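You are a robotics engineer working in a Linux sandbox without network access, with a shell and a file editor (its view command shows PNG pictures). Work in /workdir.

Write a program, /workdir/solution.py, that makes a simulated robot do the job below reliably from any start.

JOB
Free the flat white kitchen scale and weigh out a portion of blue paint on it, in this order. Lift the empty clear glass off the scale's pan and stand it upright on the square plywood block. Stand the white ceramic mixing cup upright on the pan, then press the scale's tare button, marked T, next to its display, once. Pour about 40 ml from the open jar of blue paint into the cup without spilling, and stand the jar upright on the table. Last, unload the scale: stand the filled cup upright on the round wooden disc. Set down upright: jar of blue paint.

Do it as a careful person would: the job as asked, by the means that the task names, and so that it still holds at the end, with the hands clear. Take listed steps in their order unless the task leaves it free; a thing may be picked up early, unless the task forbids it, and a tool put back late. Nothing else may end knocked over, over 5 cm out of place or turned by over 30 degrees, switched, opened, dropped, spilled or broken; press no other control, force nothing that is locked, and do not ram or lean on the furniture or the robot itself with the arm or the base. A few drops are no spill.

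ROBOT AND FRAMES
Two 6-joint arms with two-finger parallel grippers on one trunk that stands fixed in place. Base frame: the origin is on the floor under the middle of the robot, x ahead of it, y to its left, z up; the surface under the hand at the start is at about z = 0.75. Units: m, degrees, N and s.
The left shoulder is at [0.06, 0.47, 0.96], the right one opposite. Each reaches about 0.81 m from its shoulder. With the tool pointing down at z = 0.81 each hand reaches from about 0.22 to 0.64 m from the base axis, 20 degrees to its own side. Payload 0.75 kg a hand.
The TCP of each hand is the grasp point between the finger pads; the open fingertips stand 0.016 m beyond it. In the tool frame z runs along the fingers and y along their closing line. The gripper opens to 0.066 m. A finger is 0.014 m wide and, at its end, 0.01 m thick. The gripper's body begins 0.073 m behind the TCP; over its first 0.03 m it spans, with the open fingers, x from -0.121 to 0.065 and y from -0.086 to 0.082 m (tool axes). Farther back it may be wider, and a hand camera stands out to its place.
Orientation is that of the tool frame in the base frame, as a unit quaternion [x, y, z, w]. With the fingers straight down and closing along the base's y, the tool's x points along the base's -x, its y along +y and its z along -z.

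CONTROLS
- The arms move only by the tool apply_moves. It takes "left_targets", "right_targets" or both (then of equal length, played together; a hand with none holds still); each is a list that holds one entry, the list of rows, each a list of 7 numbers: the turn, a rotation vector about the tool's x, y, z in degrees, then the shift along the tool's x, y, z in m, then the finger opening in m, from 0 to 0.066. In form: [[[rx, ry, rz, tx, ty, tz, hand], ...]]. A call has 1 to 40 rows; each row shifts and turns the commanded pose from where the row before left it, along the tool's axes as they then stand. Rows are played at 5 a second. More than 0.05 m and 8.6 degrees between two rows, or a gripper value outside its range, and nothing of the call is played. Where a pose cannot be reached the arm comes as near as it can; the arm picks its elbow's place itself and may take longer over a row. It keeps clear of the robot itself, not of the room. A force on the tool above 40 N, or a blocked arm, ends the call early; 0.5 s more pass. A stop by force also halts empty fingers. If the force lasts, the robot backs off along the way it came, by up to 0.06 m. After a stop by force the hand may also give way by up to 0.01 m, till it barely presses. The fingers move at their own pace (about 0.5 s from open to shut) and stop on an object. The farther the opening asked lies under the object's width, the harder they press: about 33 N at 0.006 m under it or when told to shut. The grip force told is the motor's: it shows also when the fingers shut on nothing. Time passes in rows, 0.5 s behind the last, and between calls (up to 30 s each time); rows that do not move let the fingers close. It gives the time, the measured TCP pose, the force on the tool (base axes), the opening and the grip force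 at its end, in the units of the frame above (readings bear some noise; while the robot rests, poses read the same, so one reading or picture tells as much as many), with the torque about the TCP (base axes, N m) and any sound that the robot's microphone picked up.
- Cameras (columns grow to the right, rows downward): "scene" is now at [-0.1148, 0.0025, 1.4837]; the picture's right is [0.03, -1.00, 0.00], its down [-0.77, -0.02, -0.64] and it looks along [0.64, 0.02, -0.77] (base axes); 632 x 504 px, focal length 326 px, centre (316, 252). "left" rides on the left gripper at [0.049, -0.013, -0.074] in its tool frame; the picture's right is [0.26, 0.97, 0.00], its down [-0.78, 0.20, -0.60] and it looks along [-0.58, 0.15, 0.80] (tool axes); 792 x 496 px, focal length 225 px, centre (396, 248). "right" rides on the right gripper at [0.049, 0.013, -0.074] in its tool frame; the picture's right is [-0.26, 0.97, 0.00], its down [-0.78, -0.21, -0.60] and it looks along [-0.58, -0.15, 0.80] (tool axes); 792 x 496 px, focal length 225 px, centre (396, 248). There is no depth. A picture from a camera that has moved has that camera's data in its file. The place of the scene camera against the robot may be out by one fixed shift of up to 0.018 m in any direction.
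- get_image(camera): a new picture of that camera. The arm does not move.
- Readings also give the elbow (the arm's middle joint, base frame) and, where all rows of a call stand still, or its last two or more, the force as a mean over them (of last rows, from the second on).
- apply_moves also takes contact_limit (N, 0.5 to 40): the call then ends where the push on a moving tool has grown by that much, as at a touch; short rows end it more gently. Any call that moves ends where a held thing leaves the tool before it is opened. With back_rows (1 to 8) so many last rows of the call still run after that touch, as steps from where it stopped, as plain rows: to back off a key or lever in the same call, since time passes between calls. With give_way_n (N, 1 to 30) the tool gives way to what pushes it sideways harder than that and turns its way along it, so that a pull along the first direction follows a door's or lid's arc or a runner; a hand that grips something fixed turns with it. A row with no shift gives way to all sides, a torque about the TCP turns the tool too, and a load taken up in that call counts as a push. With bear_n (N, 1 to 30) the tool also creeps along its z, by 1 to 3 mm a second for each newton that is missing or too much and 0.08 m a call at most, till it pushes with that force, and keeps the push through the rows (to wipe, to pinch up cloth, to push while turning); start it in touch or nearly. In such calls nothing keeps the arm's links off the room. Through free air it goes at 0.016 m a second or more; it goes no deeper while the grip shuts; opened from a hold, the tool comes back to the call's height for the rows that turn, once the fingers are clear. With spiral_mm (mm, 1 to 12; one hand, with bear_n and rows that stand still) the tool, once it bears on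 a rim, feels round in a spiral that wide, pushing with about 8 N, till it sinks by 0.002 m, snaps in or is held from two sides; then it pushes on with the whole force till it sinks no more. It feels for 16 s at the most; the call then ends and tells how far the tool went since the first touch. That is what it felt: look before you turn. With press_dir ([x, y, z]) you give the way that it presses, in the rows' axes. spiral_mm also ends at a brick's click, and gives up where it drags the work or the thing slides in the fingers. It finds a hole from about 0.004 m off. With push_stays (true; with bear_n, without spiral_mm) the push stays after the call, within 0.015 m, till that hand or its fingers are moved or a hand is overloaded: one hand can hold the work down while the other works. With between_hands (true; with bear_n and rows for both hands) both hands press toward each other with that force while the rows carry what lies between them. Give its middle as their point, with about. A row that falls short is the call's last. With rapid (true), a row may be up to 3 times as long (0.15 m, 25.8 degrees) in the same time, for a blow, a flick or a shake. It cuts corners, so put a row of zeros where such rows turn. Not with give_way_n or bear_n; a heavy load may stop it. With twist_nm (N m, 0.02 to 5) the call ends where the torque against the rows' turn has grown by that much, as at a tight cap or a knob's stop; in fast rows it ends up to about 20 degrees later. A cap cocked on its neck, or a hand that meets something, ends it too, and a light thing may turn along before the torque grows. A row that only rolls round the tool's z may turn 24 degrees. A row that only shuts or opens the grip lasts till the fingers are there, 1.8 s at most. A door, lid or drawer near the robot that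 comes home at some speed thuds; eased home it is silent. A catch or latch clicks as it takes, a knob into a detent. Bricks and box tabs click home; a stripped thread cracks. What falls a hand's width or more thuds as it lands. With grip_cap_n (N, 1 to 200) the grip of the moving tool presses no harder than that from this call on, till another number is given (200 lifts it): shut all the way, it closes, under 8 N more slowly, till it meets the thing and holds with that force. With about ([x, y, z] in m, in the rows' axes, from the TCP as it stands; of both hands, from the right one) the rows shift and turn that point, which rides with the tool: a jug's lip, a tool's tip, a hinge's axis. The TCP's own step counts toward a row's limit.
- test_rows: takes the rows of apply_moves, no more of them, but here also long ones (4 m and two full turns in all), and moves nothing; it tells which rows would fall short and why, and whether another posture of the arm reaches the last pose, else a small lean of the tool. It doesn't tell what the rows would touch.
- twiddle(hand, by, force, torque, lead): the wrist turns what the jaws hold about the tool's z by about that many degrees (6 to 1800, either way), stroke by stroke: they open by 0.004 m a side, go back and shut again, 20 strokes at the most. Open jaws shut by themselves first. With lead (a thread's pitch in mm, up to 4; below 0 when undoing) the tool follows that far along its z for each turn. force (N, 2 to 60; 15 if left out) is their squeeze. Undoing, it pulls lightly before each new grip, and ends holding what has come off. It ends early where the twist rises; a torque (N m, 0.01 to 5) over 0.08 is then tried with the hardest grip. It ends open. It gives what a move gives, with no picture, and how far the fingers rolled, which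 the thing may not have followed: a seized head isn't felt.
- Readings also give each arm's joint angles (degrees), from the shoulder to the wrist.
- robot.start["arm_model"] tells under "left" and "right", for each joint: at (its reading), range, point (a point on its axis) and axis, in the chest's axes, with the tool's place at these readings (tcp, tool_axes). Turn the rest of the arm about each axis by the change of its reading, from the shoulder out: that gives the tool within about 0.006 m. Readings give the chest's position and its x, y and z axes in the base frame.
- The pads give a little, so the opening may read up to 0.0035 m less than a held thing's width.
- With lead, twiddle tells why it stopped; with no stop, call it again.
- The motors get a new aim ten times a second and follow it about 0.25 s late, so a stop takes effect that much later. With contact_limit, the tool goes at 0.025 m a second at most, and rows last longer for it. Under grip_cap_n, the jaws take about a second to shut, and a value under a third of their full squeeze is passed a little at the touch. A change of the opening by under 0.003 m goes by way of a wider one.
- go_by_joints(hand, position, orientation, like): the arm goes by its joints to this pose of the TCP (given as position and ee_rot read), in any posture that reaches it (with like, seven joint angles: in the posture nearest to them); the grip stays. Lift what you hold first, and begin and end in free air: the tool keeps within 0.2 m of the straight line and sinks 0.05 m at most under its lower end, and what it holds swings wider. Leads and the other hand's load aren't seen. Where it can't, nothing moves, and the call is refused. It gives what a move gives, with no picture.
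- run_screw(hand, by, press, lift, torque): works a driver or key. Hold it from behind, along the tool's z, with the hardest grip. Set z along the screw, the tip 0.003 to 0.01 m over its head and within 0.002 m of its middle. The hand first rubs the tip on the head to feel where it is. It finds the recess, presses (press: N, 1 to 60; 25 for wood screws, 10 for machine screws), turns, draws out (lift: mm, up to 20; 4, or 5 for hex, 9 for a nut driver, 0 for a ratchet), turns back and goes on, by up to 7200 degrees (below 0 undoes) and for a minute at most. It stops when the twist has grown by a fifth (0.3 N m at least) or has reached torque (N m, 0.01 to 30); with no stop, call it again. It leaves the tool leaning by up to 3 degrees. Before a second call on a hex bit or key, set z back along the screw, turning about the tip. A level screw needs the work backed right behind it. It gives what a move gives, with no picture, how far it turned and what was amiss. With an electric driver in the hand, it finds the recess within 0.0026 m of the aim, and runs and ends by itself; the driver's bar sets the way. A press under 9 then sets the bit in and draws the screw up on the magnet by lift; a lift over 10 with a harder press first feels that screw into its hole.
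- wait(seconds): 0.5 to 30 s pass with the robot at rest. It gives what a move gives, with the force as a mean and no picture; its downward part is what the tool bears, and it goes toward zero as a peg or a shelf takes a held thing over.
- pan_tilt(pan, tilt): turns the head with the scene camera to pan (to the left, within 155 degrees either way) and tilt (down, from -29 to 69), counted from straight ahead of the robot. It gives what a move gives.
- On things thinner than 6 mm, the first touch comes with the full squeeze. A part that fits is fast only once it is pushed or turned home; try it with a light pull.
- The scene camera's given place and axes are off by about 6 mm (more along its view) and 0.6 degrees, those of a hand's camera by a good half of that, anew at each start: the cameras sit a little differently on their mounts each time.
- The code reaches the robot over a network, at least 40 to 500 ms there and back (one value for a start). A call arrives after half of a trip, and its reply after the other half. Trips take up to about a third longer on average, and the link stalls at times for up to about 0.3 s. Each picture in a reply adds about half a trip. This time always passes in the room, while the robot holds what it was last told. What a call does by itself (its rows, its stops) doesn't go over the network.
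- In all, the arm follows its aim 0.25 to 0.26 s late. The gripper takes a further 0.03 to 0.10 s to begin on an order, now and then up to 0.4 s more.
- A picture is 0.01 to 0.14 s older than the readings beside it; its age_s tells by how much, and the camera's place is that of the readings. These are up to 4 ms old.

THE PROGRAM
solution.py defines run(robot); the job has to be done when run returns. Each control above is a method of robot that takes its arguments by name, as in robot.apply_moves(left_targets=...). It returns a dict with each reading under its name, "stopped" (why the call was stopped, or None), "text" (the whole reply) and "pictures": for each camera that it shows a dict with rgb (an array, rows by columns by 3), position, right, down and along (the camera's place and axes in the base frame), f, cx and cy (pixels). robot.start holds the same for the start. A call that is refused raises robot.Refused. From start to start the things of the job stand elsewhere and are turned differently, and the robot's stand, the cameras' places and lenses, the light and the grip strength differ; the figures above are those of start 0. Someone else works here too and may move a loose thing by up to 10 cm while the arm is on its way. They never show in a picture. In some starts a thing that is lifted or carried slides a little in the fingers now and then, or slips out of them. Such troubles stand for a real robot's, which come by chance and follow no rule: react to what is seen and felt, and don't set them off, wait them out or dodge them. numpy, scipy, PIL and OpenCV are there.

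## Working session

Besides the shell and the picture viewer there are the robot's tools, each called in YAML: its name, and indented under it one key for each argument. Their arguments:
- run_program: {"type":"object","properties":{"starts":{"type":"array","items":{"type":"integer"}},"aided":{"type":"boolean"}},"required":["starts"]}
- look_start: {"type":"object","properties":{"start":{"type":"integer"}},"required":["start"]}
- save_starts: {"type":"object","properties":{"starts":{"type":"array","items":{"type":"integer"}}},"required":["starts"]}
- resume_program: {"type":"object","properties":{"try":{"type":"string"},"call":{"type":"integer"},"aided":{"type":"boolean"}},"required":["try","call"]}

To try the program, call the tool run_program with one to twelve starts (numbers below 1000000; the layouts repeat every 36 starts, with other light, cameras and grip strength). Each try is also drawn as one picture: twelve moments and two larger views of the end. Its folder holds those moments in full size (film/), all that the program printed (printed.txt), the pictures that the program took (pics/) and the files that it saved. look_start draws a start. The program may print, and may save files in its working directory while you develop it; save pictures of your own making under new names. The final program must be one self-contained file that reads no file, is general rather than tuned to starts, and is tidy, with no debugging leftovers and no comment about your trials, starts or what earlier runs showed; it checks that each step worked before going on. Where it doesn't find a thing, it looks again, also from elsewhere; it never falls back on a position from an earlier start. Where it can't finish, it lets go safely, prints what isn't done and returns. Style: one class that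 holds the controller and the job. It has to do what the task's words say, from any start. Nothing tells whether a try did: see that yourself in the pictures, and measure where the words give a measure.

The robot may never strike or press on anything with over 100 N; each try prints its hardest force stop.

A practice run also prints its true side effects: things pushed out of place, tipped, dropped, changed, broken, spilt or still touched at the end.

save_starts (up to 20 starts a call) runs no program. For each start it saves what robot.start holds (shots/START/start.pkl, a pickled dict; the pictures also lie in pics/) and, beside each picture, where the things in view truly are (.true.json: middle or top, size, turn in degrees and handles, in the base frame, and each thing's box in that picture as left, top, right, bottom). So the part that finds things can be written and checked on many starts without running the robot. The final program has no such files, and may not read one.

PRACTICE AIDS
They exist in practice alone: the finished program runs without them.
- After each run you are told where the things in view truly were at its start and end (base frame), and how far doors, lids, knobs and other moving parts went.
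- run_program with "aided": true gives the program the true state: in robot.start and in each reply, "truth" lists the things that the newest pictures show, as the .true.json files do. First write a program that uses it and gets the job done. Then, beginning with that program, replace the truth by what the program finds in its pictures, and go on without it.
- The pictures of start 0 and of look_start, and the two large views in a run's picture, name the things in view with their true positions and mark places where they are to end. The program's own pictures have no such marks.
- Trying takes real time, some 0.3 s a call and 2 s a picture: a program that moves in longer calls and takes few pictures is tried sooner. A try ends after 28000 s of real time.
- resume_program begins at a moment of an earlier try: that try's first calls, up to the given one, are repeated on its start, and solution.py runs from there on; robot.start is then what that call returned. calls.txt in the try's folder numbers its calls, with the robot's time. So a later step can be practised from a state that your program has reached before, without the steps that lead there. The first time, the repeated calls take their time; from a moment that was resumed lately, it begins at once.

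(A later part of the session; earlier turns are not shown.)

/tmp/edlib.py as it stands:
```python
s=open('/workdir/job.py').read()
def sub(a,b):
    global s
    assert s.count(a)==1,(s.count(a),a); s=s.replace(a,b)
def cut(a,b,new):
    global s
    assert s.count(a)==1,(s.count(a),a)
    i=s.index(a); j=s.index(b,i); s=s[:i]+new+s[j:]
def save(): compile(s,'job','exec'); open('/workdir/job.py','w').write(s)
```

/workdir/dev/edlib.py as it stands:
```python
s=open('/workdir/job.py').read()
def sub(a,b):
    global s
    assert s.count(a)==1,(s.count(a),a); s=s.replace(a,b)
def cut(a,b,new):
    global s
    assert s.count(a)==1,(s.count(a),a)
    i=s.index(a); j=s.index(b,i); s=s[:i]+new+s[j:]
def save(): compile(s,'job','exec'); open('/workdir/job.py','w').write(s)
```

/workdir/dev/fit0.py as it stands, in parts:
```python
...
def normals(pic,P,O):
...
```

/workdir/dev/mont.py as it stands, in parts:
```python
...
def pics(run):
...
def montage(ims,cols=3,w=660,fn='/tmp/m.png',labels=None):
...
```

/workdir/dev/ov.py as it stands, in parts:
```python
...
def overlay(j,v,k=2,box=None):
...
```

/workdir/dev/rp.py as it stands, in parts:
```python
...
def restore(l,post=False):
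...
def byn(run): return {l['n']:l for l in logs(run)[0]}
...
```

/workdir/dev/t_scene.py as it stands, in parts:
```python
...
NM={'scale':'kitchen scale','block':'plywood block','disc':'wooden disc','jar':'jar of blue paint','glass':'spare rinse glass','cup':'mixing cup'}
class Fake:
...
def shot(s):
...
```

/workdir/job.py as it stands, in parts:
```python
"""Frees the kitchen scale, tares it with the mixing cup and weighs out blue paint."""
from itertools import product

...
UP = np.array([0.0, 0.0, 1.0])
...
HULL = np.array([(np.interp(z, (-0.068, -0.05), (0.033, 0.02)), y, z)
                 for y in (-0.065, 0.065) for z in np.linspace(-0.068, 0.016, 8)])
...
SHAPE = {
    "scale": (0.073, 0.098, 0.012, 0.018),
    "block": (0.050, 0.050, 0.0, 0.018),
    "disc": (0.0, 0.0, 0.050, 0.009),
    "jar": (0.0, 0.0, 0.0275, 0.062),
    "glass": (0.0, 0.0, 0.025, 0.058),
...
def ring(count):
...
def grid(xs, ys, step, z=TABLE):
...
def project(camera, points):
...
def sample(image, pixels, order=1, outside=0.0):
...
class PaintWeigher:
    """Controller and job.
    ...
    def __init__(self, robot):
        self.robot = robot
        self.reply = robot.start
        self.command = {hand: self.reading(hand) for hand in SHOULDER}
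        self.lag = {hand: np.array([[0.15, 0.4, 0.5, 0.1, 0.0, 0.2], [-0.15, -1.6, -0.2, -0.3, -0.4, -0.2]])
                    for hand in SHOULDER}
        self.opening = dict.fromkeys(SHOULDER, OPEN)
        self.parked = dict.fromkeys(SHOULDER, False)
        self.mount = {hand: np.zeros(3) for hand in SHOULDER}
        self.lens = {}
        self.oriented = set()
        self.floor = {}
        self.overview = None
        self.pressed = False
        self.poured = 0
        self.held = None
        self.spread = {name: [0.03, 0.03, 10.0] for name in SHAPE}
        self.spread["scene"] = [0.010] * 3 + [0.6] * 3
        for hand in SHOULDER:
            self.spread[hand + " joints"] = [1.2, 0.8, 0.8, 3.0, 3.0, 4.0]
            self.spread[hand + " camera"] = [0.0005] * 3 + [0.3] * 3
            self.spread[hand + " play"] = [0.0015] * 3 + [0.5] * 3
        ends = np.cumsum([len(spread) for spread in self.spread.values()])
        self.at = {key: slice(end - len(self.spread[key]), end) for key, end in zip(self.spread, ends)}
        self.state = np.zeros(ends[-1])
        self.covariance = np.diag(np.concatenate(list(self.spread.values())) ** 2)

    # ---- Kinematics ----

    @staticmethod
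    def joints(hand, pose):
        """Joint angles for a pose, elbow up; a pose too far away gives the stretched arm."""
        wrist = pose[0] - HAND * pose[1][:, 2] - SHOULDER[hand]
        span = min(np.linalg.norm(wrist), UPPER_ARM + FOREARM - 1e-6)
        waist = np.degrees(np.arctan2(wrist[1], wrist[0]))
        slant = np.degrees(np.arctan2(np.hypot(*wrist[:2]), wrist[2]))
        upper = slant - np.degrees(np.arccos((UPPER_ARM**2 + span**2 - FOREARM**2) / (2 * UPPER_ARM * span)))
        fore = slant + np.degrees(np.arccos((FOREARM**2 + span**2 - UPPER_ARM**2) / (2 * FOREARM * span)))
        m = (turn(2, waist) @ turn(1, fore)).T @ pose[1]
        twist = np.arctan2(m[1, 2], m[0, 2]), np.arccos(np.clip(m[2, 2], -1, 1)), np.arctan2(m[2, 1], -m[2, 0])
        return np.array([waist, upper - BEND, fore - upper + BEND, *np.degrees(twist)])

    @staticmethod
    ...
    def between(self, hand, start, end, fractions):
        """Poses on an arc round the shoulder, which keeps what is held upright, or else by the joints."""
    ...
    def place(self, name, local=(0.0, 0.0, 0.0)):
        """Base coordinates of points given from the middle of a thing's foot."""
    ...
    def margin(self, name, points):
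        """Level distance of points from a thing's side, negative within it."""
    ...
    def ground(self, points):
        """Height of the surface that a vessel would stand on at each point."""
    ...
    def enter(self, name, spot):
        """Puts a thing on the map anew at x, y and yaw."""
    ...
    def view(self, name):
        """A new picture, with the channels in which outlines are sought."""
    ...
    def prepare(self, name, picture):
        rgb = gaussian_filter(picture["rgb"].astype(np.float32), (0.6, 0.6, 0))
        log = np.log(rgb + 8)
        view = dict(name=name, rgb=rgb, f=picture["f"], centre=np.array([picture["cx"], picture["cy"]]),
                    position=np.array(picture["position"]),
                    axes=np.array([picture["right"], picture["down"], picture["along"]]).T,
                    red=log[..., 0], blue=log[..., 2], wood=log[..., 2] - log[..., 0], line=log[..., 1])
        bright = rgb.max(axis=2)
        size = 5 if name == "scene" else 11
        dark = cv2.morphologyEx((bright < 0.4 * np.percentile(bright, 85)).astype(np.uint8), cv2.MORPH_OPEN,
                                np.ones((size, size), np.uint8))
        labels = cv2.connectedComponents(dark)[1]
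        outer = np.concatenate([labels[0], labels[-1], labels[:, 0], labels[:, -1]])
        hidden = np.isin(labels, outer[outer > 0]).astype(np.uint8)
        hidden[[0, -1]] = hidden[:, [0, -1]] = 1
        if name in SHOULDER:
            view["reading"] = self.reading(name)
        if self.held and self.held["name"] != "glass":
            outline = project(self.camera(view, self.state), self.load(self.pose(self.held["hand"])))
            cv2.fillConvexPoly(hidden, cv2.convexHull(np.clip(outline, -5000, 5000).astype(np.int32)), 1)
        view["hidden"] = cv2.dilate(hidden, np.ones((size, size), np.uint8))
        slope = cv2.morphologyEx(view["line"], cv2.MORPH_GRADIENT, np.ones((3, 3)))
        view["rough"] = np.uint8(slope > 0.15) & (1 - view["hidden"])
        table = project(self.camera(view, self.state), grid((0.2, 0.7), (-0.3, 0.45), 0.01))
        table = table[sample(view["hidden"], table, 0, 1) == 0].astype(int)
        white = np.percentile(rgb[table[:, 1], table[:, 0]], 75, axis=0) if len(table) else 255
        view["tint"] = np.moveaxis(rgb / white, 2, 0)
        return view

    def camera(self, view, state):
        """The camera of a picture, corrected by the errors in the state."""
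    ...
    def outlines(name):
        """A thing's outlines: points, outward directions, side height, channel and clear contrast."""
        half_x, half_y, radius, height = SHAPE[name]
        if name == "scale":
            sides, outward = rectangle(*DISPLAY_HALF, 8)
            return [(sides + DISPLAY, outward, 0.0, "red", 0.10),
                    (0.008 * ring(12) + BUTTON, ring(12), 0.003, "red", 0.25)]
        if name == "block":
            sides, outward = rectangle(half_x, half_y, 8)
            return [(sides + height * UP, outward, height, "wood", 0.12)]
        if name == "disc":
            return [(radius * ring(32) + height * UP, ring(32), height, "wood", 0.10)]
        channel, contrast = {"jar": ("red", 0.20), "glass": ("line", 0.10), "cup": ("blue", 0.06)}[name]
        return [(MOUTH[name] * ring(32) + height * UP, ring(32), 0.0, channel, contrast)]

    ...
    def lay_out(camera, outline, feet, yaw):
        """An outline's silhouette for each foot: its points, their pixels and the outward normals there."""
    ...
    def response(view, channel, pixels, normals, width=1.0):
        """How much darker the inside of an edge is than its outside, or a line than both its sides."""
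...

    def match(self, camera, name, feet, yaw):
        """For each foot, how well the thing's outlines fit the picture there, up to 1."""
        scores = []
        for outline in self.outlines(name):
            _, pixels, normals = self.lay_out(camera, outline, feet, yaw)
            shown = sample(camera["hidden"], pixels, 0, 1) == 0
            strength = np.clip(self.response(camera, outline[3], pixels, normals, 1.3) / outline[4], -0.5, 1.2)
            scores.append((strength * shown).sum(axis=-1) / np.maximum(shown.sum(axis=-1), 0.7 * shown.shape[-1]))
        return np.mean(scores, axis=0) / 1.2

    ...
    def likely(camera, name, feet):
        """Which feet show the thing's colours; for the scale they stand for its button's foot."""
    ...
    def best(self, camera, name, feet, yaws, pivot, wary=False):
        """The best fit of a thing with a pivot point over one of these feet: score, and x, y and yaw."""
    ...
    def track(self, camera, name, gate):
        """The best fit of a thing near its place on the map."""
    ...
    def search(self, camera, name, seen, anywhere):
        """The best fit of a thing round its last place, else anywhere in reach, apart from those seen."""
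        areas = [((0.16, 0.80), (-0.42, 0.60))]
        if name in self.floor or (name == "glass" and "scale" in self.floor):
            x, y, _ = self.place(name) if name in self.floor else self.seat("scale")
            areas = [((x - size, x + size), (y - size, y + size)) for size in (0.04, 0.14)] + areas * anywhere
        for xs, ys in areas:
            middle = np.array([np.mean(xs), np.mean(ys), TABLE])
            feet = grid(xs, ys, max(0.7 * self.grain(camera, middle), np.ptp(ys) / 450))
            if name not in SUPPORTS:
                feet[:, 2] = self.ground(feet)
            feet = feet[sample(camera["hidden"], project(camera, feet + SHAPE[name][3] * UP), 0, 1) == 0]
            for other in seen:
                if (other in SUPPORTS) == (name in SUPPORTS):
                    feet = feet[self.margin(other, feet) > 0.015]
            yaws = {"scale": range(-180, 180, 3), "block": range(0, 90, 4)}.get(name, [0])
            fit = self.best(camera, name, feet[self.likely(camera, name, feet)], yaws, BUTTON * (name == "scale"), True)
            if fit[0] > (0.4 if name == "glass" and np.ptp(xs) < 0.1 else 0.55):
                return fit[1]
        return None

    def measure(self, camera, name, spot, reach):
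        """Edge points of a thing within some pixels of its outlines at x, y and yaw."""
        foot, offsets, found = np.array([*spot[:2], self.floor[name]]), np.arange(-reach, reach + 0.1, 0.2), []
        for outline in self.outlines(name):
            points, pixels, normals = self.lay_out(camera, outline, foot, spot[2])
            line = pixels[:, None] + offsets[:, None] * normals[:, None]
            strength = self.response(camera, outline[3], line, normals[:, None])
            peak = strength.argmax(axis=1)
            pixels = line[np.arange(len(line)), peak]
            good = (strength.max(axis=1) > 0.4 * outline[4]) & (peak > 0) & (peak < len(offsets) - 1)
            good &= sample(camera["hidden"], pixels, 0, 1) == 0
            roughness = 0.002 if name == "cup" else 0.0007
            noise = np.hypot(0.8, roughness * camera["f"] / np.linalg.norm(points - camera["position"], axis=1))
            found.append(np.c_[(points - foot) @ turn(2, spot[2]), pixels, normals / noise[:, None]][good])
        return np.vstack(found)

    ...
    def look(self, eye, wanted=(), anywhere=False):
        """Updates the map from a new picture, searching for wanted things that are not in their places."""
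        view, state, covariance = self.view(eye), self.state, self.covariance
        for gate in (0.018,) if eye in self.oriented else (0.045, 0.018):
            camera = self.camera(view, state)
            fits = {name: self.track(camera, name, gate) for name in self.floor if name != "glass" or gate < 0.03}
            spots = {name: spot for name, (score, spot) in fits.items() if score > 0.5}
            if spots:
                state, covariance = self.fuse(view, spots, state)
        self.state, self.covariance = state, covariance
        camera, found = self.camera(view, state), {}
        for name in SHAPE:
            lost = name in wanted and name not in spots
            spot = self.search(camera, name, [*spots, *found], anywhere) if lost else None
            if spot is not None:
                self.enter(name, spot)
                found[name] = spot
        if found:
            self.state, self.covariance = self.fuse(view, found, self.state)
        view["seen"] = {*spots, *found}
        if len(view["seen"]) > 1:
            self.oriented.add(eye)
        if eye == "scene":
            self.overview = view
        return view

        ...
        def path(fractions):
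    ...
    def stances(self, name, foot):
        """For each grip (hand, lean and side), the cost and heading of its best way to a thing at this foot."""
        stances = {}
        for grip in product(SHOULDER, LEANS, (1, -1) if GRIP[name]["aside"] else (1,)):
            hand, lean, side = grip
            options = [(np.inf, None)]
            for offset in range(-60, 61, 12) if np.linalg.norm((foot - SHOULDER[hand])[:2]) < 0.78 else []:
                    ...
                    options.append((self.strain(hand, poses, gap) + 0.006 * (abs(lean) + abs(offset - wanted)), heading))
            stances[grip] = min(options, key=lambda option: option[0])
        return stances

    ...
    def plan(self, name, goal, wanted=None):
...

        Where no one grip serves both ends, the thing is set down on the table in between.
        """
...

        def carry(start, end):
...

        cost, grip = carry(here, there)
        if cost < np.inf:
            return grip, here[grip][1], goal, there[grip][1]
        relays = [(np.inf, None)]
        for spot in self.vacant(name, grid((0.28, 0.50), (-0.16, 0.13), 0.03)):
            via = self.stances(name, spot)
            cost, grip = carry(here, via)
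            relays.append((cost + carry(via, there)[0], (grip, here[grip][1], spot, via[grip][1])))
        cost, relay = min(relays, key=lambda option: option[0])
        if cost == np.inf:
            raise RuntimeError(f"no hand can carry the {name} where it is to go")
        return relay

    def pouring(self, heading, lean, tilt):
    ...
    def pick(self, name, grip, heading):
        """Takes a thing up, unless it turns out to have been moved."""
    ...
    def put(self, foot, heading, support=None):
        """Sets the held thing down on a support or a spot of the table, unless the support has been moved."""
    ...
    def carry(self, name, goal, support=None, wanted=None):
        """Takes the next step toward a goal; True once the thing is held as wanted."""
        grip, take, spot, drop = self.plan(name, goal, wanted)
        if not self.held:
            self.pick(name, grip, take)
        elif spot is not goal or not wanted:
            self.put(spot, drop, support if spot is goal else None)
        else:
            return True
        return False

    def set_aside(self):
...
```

View /tmp/m.png

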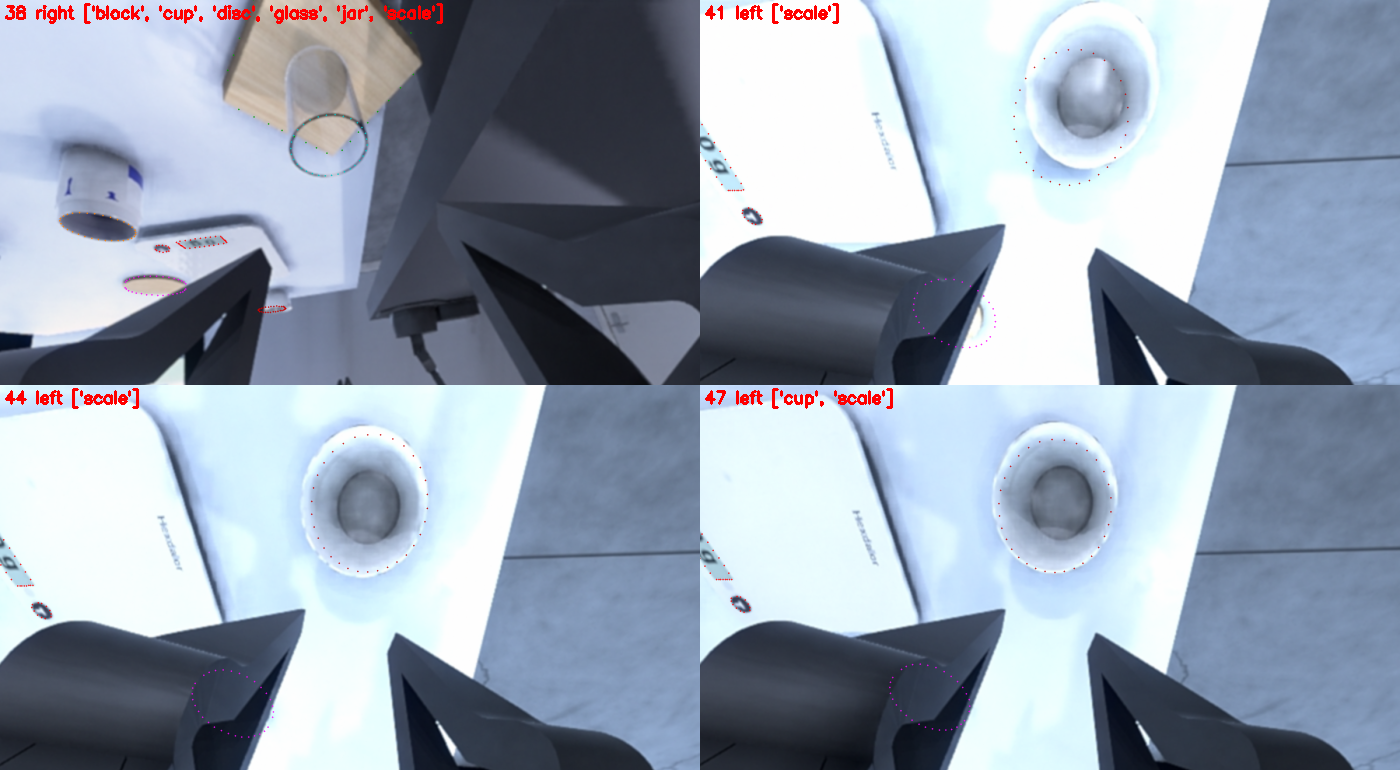

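```bash
cd /workdir/dev; grep -h "look" ../runs/012_start0/mylog.txt | grep cup | head -12 | sed 's/  */ /g' | sed -E 's/^ ?([0-9]+) [0-9]+ look ([a-z]+) .*(cup[^q]*).*/\1 \2 \3/'; cat > /tmp/c.py <<'EOF'
import sys; sys.path[:0]=['/workdir/dev']
from rp import *
np.set_printoptions(precision=0,suppress=True,linewidth=200)
for run in ('012_start0','012_start4','011_start21'):
  for n,l in byn(run).items():
    if l['eye']=='left' and 'cup' in l['post'][1] and 'cup' in l['T']:
        j=restore(l,True); v=j.view('left'); c=j.camera(v,j.state); p=j.place('cup',[0,0,.053])
        if np.linalg.norm(p-c['position'])>0.26 or not 'cup' in l['wanted']: continue
        if 'cup' not in l['seen']: p[:2]=l['T']['cup'][0][:2]
        sc=j.track(c,'cup',0.018)[0]
        prof=[np.median(sample(v['rgb'][...,2],project(c,p+r*ring(32)))) for r in np.arange(0.026,0.043,0.0015)]
        print(run[4:],n,'d %.2f'%np.linalg.norm(p-c['position']),'score %.2f'%sc,np.array(prof))
EOF
OMP_NUM_THREADS=1 python /tmp/c.py
```

```text
6 scene cup[0. 0.]e[1.1 6.3] 
8 right cup[ -7.1 -18. ]e[ -6.1 -11.7] 
11 left cup[ 2.1 -0.3]e[ -4. -12.] 
14 right cup[13.6 -7.4]e[ 9.7 -19.4] 
38 right cup[0.9 0.9]e[ 13.3 -13.2] 
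42 scene cup[-12.7 14. ]e[-1.7 2.1] 
45 scene cup[-0. 0.2]e[-2.3 2.6] 
47 left cup[ 3.1 -2.9]e[ 0.7 -0.3] 
49 left cup[-0.4 0.5]e[0.3 0.2] 
70 scene cup[-0.5 3.8]e[-0.7 1.2] 
101 left cup[ 0. -0.2]e[-1. 1.4] 
104 right cup[ 1.7 -2.6]e[ 0.7 -1.1] 
start0 41 d 0.18 score 0.35 [249. 253. 254. 254. 255. 255. 255. 254. 254. 254. 255. 255.]
start0 44 d 0.18 score 0.47 [208. 217. 227. 236. 247. 254. 254. 254. 255. 254. 255. 255.]
start0 47 d 0.18 score 0.55 [195. 203. 213. 220. 229. 241. 247. 252. 251. 251. 254. 254.]
start0 49 d 0.14 score 0.54 [181. 192. 204. 214. 223. 238. 245. 249. 250. 243. 242. 246.]
start0 69 d 0.18 score 0.40 [232. 243. 249. 253. 254. 255. 255. 254. 251. 254. 255. 255.]
start0 101 d 0.22 score 0.70 [210. 216. 223. 229. 236. 242. 252. 253. 252. 252. 252. 252.]
start0 159 d 0.19 score 0.87 [201. 204. 204. 206. 213. 236. 254. 255. 251. 254. 254. 255.]
start0 161 d 0.14 score 0.82 [209. 204. 202. 201. 197. 227. 253. 255. 254. 255. 255. 255.]
start0 179 d 0.19 score 0.97 [185. 183. 182. 184. 189. 203. 254. 251. 249. 252. 254. 254.]
start4 64 d 0.19 score 0.67 [176. 180. 184. 200. 213. 236. 248. 253. 253. 239. 234. 233.]
start4 66 d 0.14 score 0.68 [170. 176. 194. 199. 207. 226. 238. 244. 252. 249. 251. 249.]
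start4 87 d 0.19 score 0.66 [192. 200. 208. 215. 222. 233. 232. 238. 232. 225. 220. 222.]
start4 117 d 0.22 score 0.75 [202. 207. 210. 210. 211. 219. 243. 245. 235. 238. 234. 235.]
start4 169 d 0.19 score 0.96 [153. 169. 179. 197. 209. 225. 249. 251. 227. 233. 236. 238.]
start4 171 d 0.13 score 0.93 [166. 167. 170. 170. 191. 217. 252. 245. 229. 236. 240. 244.]
start4 192 d 0.18 score 0.99 [143. 150. 155. 172. 193. 220. 239. 222. 217. 201. 221. 234.]
start21 43 d 0.18 score 0.76 [188. 194. 203. 210. 221. 230. 238. 233. 223. 223. 227. 229.]
start21 45 d 0.14 score 0.78 [159. 169. 181. 190. 204. 212. 225. 231. 225. 218. 218. 220.]
start21 67 d 0.18 score 0.63 [203. 210. 217. 224. 231. 243. 248. 241. 232. 224. 227. 228.]
start21 101 d 0.21 score 0.73 [201. 205. 220. 223. 222. 229. 253. 252. 241. 245. 242. 238.]
start21 161 d 0.19 score 1.00 [169. 168. 170. 184. 199. 221. 245. 245. 223. 228. 229. 234.]
start21 164 d 0.14 score 0.99 [177. 181. 184. 180. 181. 194. 246. 253. 245. 248. 245. 248.]
start21 190 d 0.17 score 0.95 [149. 161. 170. 182. 194. 214. 238. 235. 202. 191. 182. 189.]
```

```bash
cd /workdir/dev; cat > /tmp/c.py <<'EOF'
import sys; sys.path[:0]=['/workdir/dev']
from rp import *
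rows=[]
for run in ('012_start0','012_start4','011_start21','012_start10'):
  for n,l in byn(run).items():
    if l['eye']!='scene':
        j=restore(l,True)
        for nm in l['seen']:
            if nm in l['T'] and nm in l['snap']['floor']:
                p=j.place(nm); c=np.array(l['pic']['position']); d=np.linalg.norm(p-c)
                e=np.linalg.norm((p-l['T'][nm][0])[:2]); e0=np.linalg.norm(l['snap']['state'][j.at[nm]][:2]-l['T'][nm][0][:2])
                rows.append((d,(c[2]-p[2])/d,e*1000,e0*1000))
R=np.array(rows)
for a in np.arange(0.1,0.8,0.05):
    m=(R[:,0]>a)&(R[:,0]<=a+0.05)
    if m.any(): print('%.2f n %d elev %.2f e %.1f max %.1f  worse max %.1f'%(a,m.sum(),R[m,1].mean(),R[m,2].mean(),R[m,2].max(),(R[m,2]-R[m,3]).max()))
EOF
OMP_NUM_THREADS=1 python /tmp/c.py
```

```text
0.10 n 1 elev 0.89 e 4.2 max 4.2  worse max 0.1
0.15 n 32 elev 0.89 e 3.1 max 6.7  worse max 0.7
0.20 n 53 elev 0.92 e 3.7 max 8.3  worse max 3.0
0.25 n 51 elev 0.77 e 3.3 max 8.7  worse max 3.2
0.30 n 120 elev 0.68 e 3.9 max 11.3  worse max 7.7
0.35 n 31 elev 0.66 e 6.1 max 21.6  worse max 9.0
0.40 n 22 elev 0.54 e 5.4 max 12.2  worse max 1.2
0.45 n 9 elev 0.55 e 7.5 max 15.1  worse max 2.5
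0.50 n 5 elev 0.49 e 4.8 max 13.2  worse max 6.7
0.55 n 20 elev 0.37 e 14.9 max 17.3  worse max 6.4
0.60 n 2 elev 0.32 e 8.3 max 8.4  worse max -0.0
0.65 n 2 elev 0.31 e 15.8 max 16.5  worse max 8.8
0.70 n 1 elev 0.28 e 18.8 max 18.8  worse max -0.0
0.75 n 1 elev 0.31 e 9.5 max 9.5  worse max 0.5
```

```bash
cd /workdir; cat > /tmp/e.py <<'EOF'
exec(open('/workdir/dev/edlib.py').read())
sub("""            fits = {name: self.track(camera, name, gate) for name in self.floor if name != "glass" or gate < 0.03}
""","""            near = [name for name in self.floor
                    if eye == "scene" or np.linalg.norm(self.place(name) - camera["position"]) < 0.43]
            fits = {name: self.track(camera, name, gate) for name in near if name != "glass" or gate < 0.03}
""")
sub("""                    red=log[..., 0], blue=log[..., 2], wood=log[..., 2] - log[..., 0], line=log[..., 1])""",
"""                    red=log[..., 0], wood=log[..., 2] - log[..., 0], line=log[..., 1],
                    shade=np.maximum(log.mean(axis=2), log[..., 2] - 0.15))""")
sub(""""cup": ("blue", 0.06)}""",""""cup": ("shade", 0.06)}""")
sub("""            _, pixels, normals = self.lay_out(camera, outline, feet, yaw)
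            shown = sample(camera["hidden"], pixels, 0, 1) == 0
            strength = np.clip(self.response(camera, outline[3], pixels, normals, 1.3) / outline[4], -0.5, 1.2)""",
"""            points, pixels, normals = self.lay_out(camera, outline, feet, yaw)
            shown = sample(camera["hidden"], pixels, 0, 1) == 0
            width = np.maximum(1.3, self.blur(camera, name, points))[..., None]
            strength = np.clip(self.response(camera, outline[3], pixels, normals, width) / outline[4], -0.5, 1.2)""")
sub("""            roughness = 0.002 if name == "cup" else 0.0007
            noise = np.hypot(0.8, roughness * camera["f"] / np.linalg.norm(points - camera["position"], axis=1))
""","""            noise = np.hypot(0.8, blur)
""")
sub("""            line = pixels[:, None] + offsets[:, None] * normals[:, None]
            strength = self.response(camera, outline[3], line, normals[:, None])
""","""            line, blur = pixels[:, None] + offsets[:, None] * normals[:, None], self.blur(camera, name, points)
            strength = self.response(camera, outline[3], line, normals[:, None], max(1.0, 0.6 * blur.mean()))
""")
sub("""    def match(self, camera, name, feet, yaw):""","""    @staticmethod
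    def blur(camera, name, points):
        \"\"\"How soft a thing's edge is at these points, in pixels; the cup's rim is rounded.\"\"\"
        return (0.002 if name == "cup" else 0.0007) * camera["f"] / np.linalg.norm(points - camera["position"], axis=-1)

    def match(self, camera, name, feet, yaw):""")
save()
EOF
python /tmp/e.py; cat > /tmp/c.py <<'EOF'
import sys; sys.path[:0]=['/workdir/dev']
from rp import *
np.set_printoptions(precision=1,suppress=True,linewidth=200)
for run in ('012_start0','012_start4','011_start21'):
  o=''
  for n,l in byn(run).items():
    if l['eye']=='left' and 'cup' in l['post'][1] and 'cup' in l['T'] and 'cup' in l['wanted']:
        j=restore(l); v=j.look('left',l['wanted']); c=j.camera(v,j.state)
        sc=j.track(c,'cup',0.018)[0]
        o+=f" {n}:{sc:.2f}{'' if 'cup' in v['seen'] else 'X'}{(j.place('cup')-l['T']['cup'][0])[:2]*1000}"
  print(run,o)
EOF
cd dev; OMP_NUM_THREADS=1 python /tmp/c.py; cat t_scene.py | tail -25
```

```text
012_start0  41:0.62[ 9.6 -9.5] 44:0.81[-1.3  1.1] 47:0.94[-0.4 -0.5] 49:0.87[ 0.2 -0.2] 69:0.64[ 1.6 -0.7] 101:0.89[-1.   1.4] 159:1.00[-1.7 -0.2] 161:0.96[-1.8 -0.5] 179:1.00[-1.2  0.2]
012_start4  64:0.99[1.9 1.6] 66:0.91[2.5 1.4] 87:0.96[4.2 1. ] 117:0.91[ 2.6 -1.2] 169:1.00[2.6 1. ] 171:1.00[3.1 1. ] 192:1.00[-0.4  5.7]
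011_start21  43:0.97[-4.4  3.2] 45:0.95[-4.3  3.5] 67:0.95[-2.6  2.8] 101:0.92[-3.7  2.7] 161:1.00[-2.6  4.7] 164:1.00[-2.4  4.4] 190:1.00[-3.5  7.2]
import sys,time; sys.path[:0]=['/workdir','/workdir/dev']
import job,pickle,json,numpy as np
from job import *
NM={'scale':'kitchen scale','block':'plywood block','disc':'wooden disc','jar':'jar of blue paint','glass':'spare rinse glass','cup':'mixing cup'}
class Fake:
    def __init__(s,d): s.start=d
    def get_image(s,camera): return s.start
def shot(s):
    d=pickle.load(open(f'/workdir/shots/{s}/start.pkl','rb')); T={t['name']:t for c in('left','right','scene') for t in json.load(open(f'/workdir/shots/{s}/pics/000_{c}.true.json'))['things']}
    return d,T
if __name__=='__main__':
  for s in eval(sys.argv[1]):
    d,T=shot(s)
    j=PaintWeigher(Fake(d)); t0=time.time(); j.oriented.add('scene')
    j.look('scene',SHAPE); t1=time.time()
    err=lambda n:np.linalg.norm(j.place(n)[:2]-T[NM[n]]['centre'][:2])*1000 if n in j.floor else -1
    a=' '.join(f"{err(n):.0f}" for n in SHAPE); b=''
    for h in SHOULDER:
        j.fit_mount(h,j.view(h)); v=j.look(h); b+=f" |{''.join(sorted(n[0] for n in v['seen']))} {np.round(j.mount[h]*1000).astype(int)}"
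    print(s,a,b,' '.join(f'{err(n):.0f}' for n in SHAPE),f'{t1-t0:.0f}s {time.time()-t1:.0f}s',flush=True)
```

```bash
cd /workdir/dev; cat > t_wide.py <<'EOF'
from t_scene import *
o=''
for s in eval(sys.argv[1]):
    d,T=shot(s); j=PaintWeigher(Fake(d)); j.oriented.add('scene'); j.look('scene',SHAPE,True)
    err=lambda n:np.linalg.norm(j.place(n)[:2]-T[NM[n]]['centre'][:2])*1000 if n in j.floor else -1
    bad={n:round(err(n)) for n in SHAPE if NM[n] in T and not 0<=err(n)<22}
    if bad: o+=f' {s}:{bad}'
print(o)
EOF
export OMP_NUM_THREADS=1; time (python t_wide.py "range(0,20)" & python t_wide.py "range(20,40)"; wait)
```

```text
 1:{'disc': 30, 'cup': 25} 2:{'disc': 23} 3:{'disc': 31} 4:{'disc': 32} 6:{'scale': 24, 'block': 27, 'disc': 29, 'jar': 26} 7:{'disc': 28, 'cup': 205} 9:{'scale': 22, 'disc': 35, 'glass': 25, 'cup': 30} 10:{'disc': 26} 11:{'scale': 25, 'disc': 30, 'jar': 23, 'glass': 23} 12:{'disc': 23} 13:{'disc': 28, 'jar': 24} 14:{'disc': 28} 15:{'disc': 26} 16:{'disc': 27} 17:{'disc': 26} 18:{'block': 23, 'disc': 36}
 20:{'disc': 24, 'cup': 22} 22:{'disc': 31, 'jar': 23} 24:{'disc': 33, 'jar': 22, 'glass': 24, 'cup': 28} 26:{'scale': 22, 'disc': 32, 'jar': 24, 'glass': 23} 27:{'scale': 23, 'block': 23, 'disc': 32, 'jar': 23, 'glass': 23} 29:{'disc': 32} 30:{'disc': 24} 31:{'disc': 33, 'jar': 27, 'glass': 24} 32:{'scale': 24, 'disc': 34, 'jar': 28, 'glass': 25, 'cup': 24} 33:{'disc': 35, 'jar': 23, 'glass': 25, 'cup': 24} 35:{'disc': 34, 'cup': 23} 36:{'disc': 28, 'glass': 22, 'cup': 25} 37:{'scale': 23, 'disc': 36, 'jar': 24, 'glass': 26, 'cup': 28} 38:{'scale': 29, 'block': 31, 'disc': 36, 'jar': -1, 'glass': 27, 'cup': 26} 39:{'block': 23, 'disc': 27}
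real	4m15.001s
user	7m33.371s
sys	0m29.999s
```

```bash
cd /workdir/dev; cat > /tmp/c.py <<'EOF'
import sys; sys.path[:0]=['/workdir/dev']
from t_scene import *
from ov import *
ims=[]
for s in (7,38):
    d,T=shot(s); j=PaintWeigher(Fake(d)); j.oriented.add('scene'); v=j.look('scene',SHAPE,True)
    ims.append(overlay(j,v,2,(100,400,80,560)))
    print({n:j.place(n)[:2].round(3) for n in j.floor}, T[NM['cup']]['centre'])
montage(ims,2,700,labels=['7','38'])
EOF
OMP_NUM_THREADS=1 python /tmp/c.py
```

```text
{'scale': array([0.417, 0.207]), 'block': array([ 0.298, -0.132]), 'disc': array([0.621, 0.374]), 'jar': array([ 0.45 , -0.078]), 'glass': array([0.416, 0.227]), 'cup': array([0.389, 0.206])} [0.338, 0.405, 0.776]
{'scale': array([0.47 , 0.178]), 'block': array([ 0.395, -0.115]), 'disc': array([0.703, 0.288]), 'glass': array([0.469, 0.199]), 'cup': array([0.442, 0.363])} [0.423, 0.381, 0.776]
```

View /tmp/m.png

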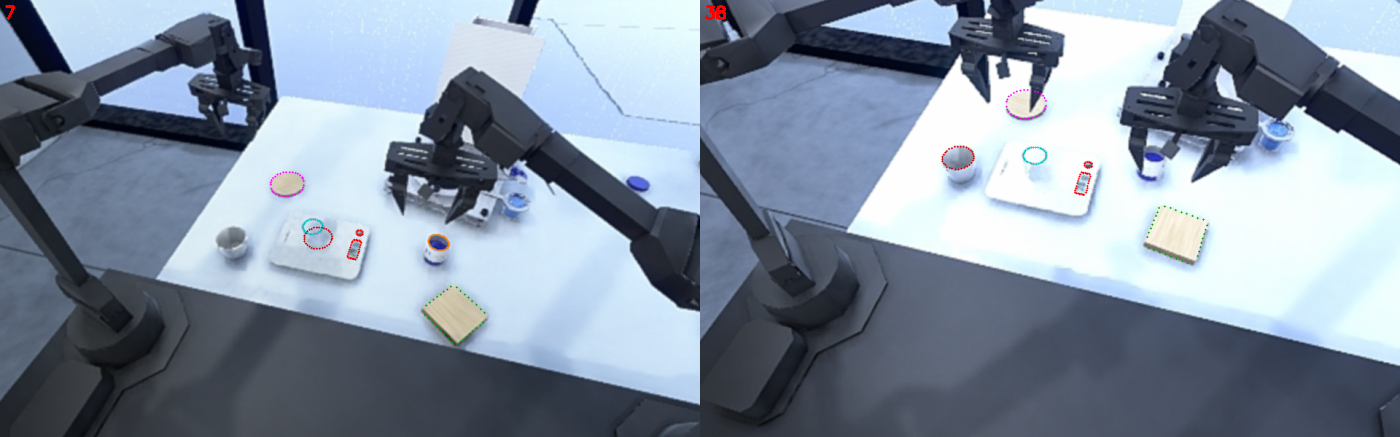

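```bash
cd /workdir/dev; cat > /tmp/c.py <<'EOF'
import sys; sys.path[:0]=['/workdir/dev']
from t_scene import *
o=''
orig=PaintWeigher.outlines
for s in eval(sys.argv[1]):
    d,T=shot(s); j=PaintWeigher(Fake(d)); j.oriented.add('scene')
    if NM['cup'] not in T: continue
    for n in SHAPE:
        if NM[n] in T: j.enter(n,[*T[NM[n]]['centre'][:2],T[NM[n]]['yaw']])
    j.oriented.clear(); v=j.look('scene'); c=j.camera(v,j.state); p=j.place('cup')
    feet=grid((0.16,0.8),(-0.42,0.6),0.0023); feet[:,2]=j.ground(feet)
    feet=feet[sample(c['hidden'],project(c,feet+0.053*UP),0,1)==0]; feet=feet[j.likely(c,'cup',feet)]
    near=np.linalg.norm((feet-p)[:,:2],axis=1)<0.02; far=np.linalg.norm((feet-p)[:,:2],axis=1)>0.05
    o+=f' {s}:'
    for k in (0.06,0.11):
        PaintWeigher.outlines=staticmethod(lambda n:[(*x[:4],k if n=='cup' else x[4]) for x in orig(n)])
        a=j.best(c,'cup',feet[near],[0],np.zeros(3),True); b=j.best(c,'cup',feet[far],[0],np.zeros(3),True)
        o+=f'{a[0]*100:.0f}/{b[0]*100:.0f},'
    PaintWeigher.outlines=staticmethod(orig)
print(o)
EOF
export OMP_NUM_THREADS=1; (python /tmp/c.py "range(0,20)" & python /tmp/c.py "range(20,40)"; wait)
```

```text
 20:100/67,97/50, 21:110/70,99/50, 22:93/71,83/60, 23:94/66,90/53, 24:104/60,103/52, 25:110/85,110/61, 26:110/69,110/57, 27:104/75,103/56, 28:90/63,87/46, 29:89/55,87/45, 30:110/62,107/60, 31:110/83,110/60, 32:93/66,91/53, 33:85/48,71/46, 34:99/77,94/50, 35:99/85,98/60, 36:104/65,102/53, 37:110/59,100/49, 38:93/59,93/49, 39:110/79,96/55,
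 0:110/71,108/58, 1:101/50,90/49, 2:100/57,100/52, 3:107/82,100/51, 4:98/59,88/47, 5:97/81,80/55, 6:100/46,99/45, 7:79/82,79/54, 8:89/61,79/44, 9:99/60,96/52, 10:84/63,78/51, 11:67/54,62/47, 12:83/63,69/44, 13:96/71,94/63, 14:75/55,67/53, 15:93/74,90/52, 16:90/53,79/43, 17:110/56,110/41, 18:110/65,109/53, 19:106/67,96/44,
```

```bash
cd /workdir; cat > /tmp/e.py <<'EOF'
exec(open('/workdir/dev/edlib.py').read())
sub("""(0.002 if name == "cup" else 0.0007)""","""(0.003 if name == "cup" else 0.001)""")
sub("np.hypot(0.8, blur)","np.hypot(0.8, 0.7 * blur)")
sub("0.6 * blur.mean()","0.4 * blur.mean()")
sub(""""cup": ("shade", 0.06)}""",""""cup": ("shade", 0.10)}""")
sub("self.margin(other, feet) > 0.015]","self.margin(other, feet) > max(0.015, SHAPE[name][2] - 0.008)]")
# a grip that has given trouble is avoided
sub("""        self.held = None
        self.spread""","""        self.held = None
        self.troubles = Counter()
        self.spread""")
sub("from itertools import product","from collections import Counter\nfrom itertools import product")
sub("""            stances[grip] = min(options, key=lambda option: option[0])
""","""            cost, heading = min(options, key=lambda option: option[0])
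            stances[grip] = cost + 0.3 * self.troubles[name, grip], heading
""")
sub("""        if not self.held:
            self.pick(name, grip, take)
        elif spot is not goal or not wanted:
            self.put(spot, drop, support if spot is goal else None)
        else:
            return True
        return False
""","""        if self.held and wanted and spot is goal:
            return True
        self.troubles[name, grip] += 1
        if self.held:
            self.put(spot, drop, support if spot is goal else None)
        else:
            self.pick(name, grip, take)
        self.troubles[name, grip] -= 1
        return False
""")
sub("""        Where no one grip serves both ends, the thing is set down on the table in between.""",
"""        Where no one grip serves both ends well, the thing is set down on the table in between.""")
sub("""        if cost < np.inf:
            return grip, here[grip][1], goal, there[grip][1]
        relays = [(np.inf, None)]
""","""        routes = [(cost, (grip, here[grip][1], goal, there.get(grip, (np.inf, None))[1]))]
        if cost < 3.3 or (self.held and cost < np.inf):
            return routes[0][1]
""")
sub("""            relays.append((cost + carry(via, there)[0], (grip, here[grip][1], spot, via[grip][1])))
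        cost, relay = min(relays, key=lambda option: option[0])""","""            routes.append((cost + carry(via, there)[0] + 0.8, (grip, here[grip][1], spot, via[grip][1])))
        cost, route = min(routes, key=lambda option: option[0])""")
sub("        return relay\n","        return route\n")
save()
EOF
python /tmp/e.py; cat > /tmp/c.py <<'EOF'
import sys; sys.path[:0]=['/workdir/dev']
from rp import *
np.set_printoptions(precision=1,suppress=True,linewidth=200)
for run in ('012_start0','012_start4','011_start21'):
  o=''
  for n,l in byn(run).items():
    if 'cup' in l['post'][1] and 'cup' in l['T'] and 'cup' in l['wanted'] and 'cup' in l['snap']['floor']:
        j=restore(l); v=j.look(l['eye'],l['wanted']); c=j.camera(v,j.state)
        sc=j.track(c,'cup',0.018)[0]
        o+=f" {n}{l['eye'][0]}:{sc:.2f}{'' if 'cup' in v['seen'] else 'X'}{(j.place('cup')-l['T']['cup'][0])[:2]*1000}"
  print(run,o)
EOF
cd dev; export OMP_NUM_THREADS=1; python /tmp/c.py & python t_plan.py "[10,19,23,25,26]" | sed 's/20:[^|]*|//'; wait
```

```text
012_start0  41l:0.57[  9.8 -10.7] 42s:0.97[-1.5  2.1] 44l:0.75[-1.3  1.2] 45s:0.96[-2.3  2.5] 47l:0.85[-0.5 -0.5] 49l:0.83[ 0.1 -0.1] 69l:0.58[ 1.5 -0.8] 70s:0.97[-0.7  1.3] 101l:0.86[-1.1  1.4] 159l:1.00[-1.7 -0.3] 161l:0.95[-1.8 -0.5] 179l:1.00[-1.2  0.2] 181s:1.00[1.6 1.6]
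012_start4  64l:0.95[1.9 1.5] 66l:0.82[2.6 1.4] 87l:0.81[4.2 1.1] 117l:0.91[ 1.7 -1.5] 169l:1.00[2.6 1. ] 171l:1.00[3.1 1. ] 192l:1.00[-0.4  5.7] 194s:1.00[6.  5.9]
011_start21  43l:0.88[-4.4  3.1] 45l:0.89[-4.4  3.7] 67l:0.82[-2.9  2.5] 101l:0.90[-3.7  2.7] 161l:1.00[-2.6  4.7] 164l:1.00[-2.4  4.4] 190l:1.00[-3.4  7.2] 192s:1.00[-3.7  6.2]
10 g: r45(0,1.9)[1.2] | c: l0+(-60,1.1)[0.5] | j: l45(60,1.1) |  c: l0-(0,0.5)[0.5] 4s
19 g: l30(-36,1.1)[1.0] | c: l0+(0,0.2)[0.6] | j: r0(0,0.5) l45(-12,1.4) |  c: l20-(0,0.6)[0.8] 4s
23 g: l45(-48,1.2)[2.0] | c: l0+(0,0.3)[0.5] | j: l38(24,0.9) |  c: l0+(0,0.5)[0.5] 2s
25 g: l10(0,0.8) r0(0,0.4)[0.8] | c: l0+(0,0.2)[0.5] | j: l45(-36,1.2) |  c: l10-(0,0.6)[0.6] 6s
26 g: l20(0,0.9)[0.9] | c: l0+(-12,0.7)[0.5] | j: l45(-24,2.6) |  c: l10+(0,0.6)[0.6] 3s
```

```bash
cd /workdir; cat solution.py
```

```text
import sys; sys.path.insert(0,'/workdir/dev')
from wrap import run
```

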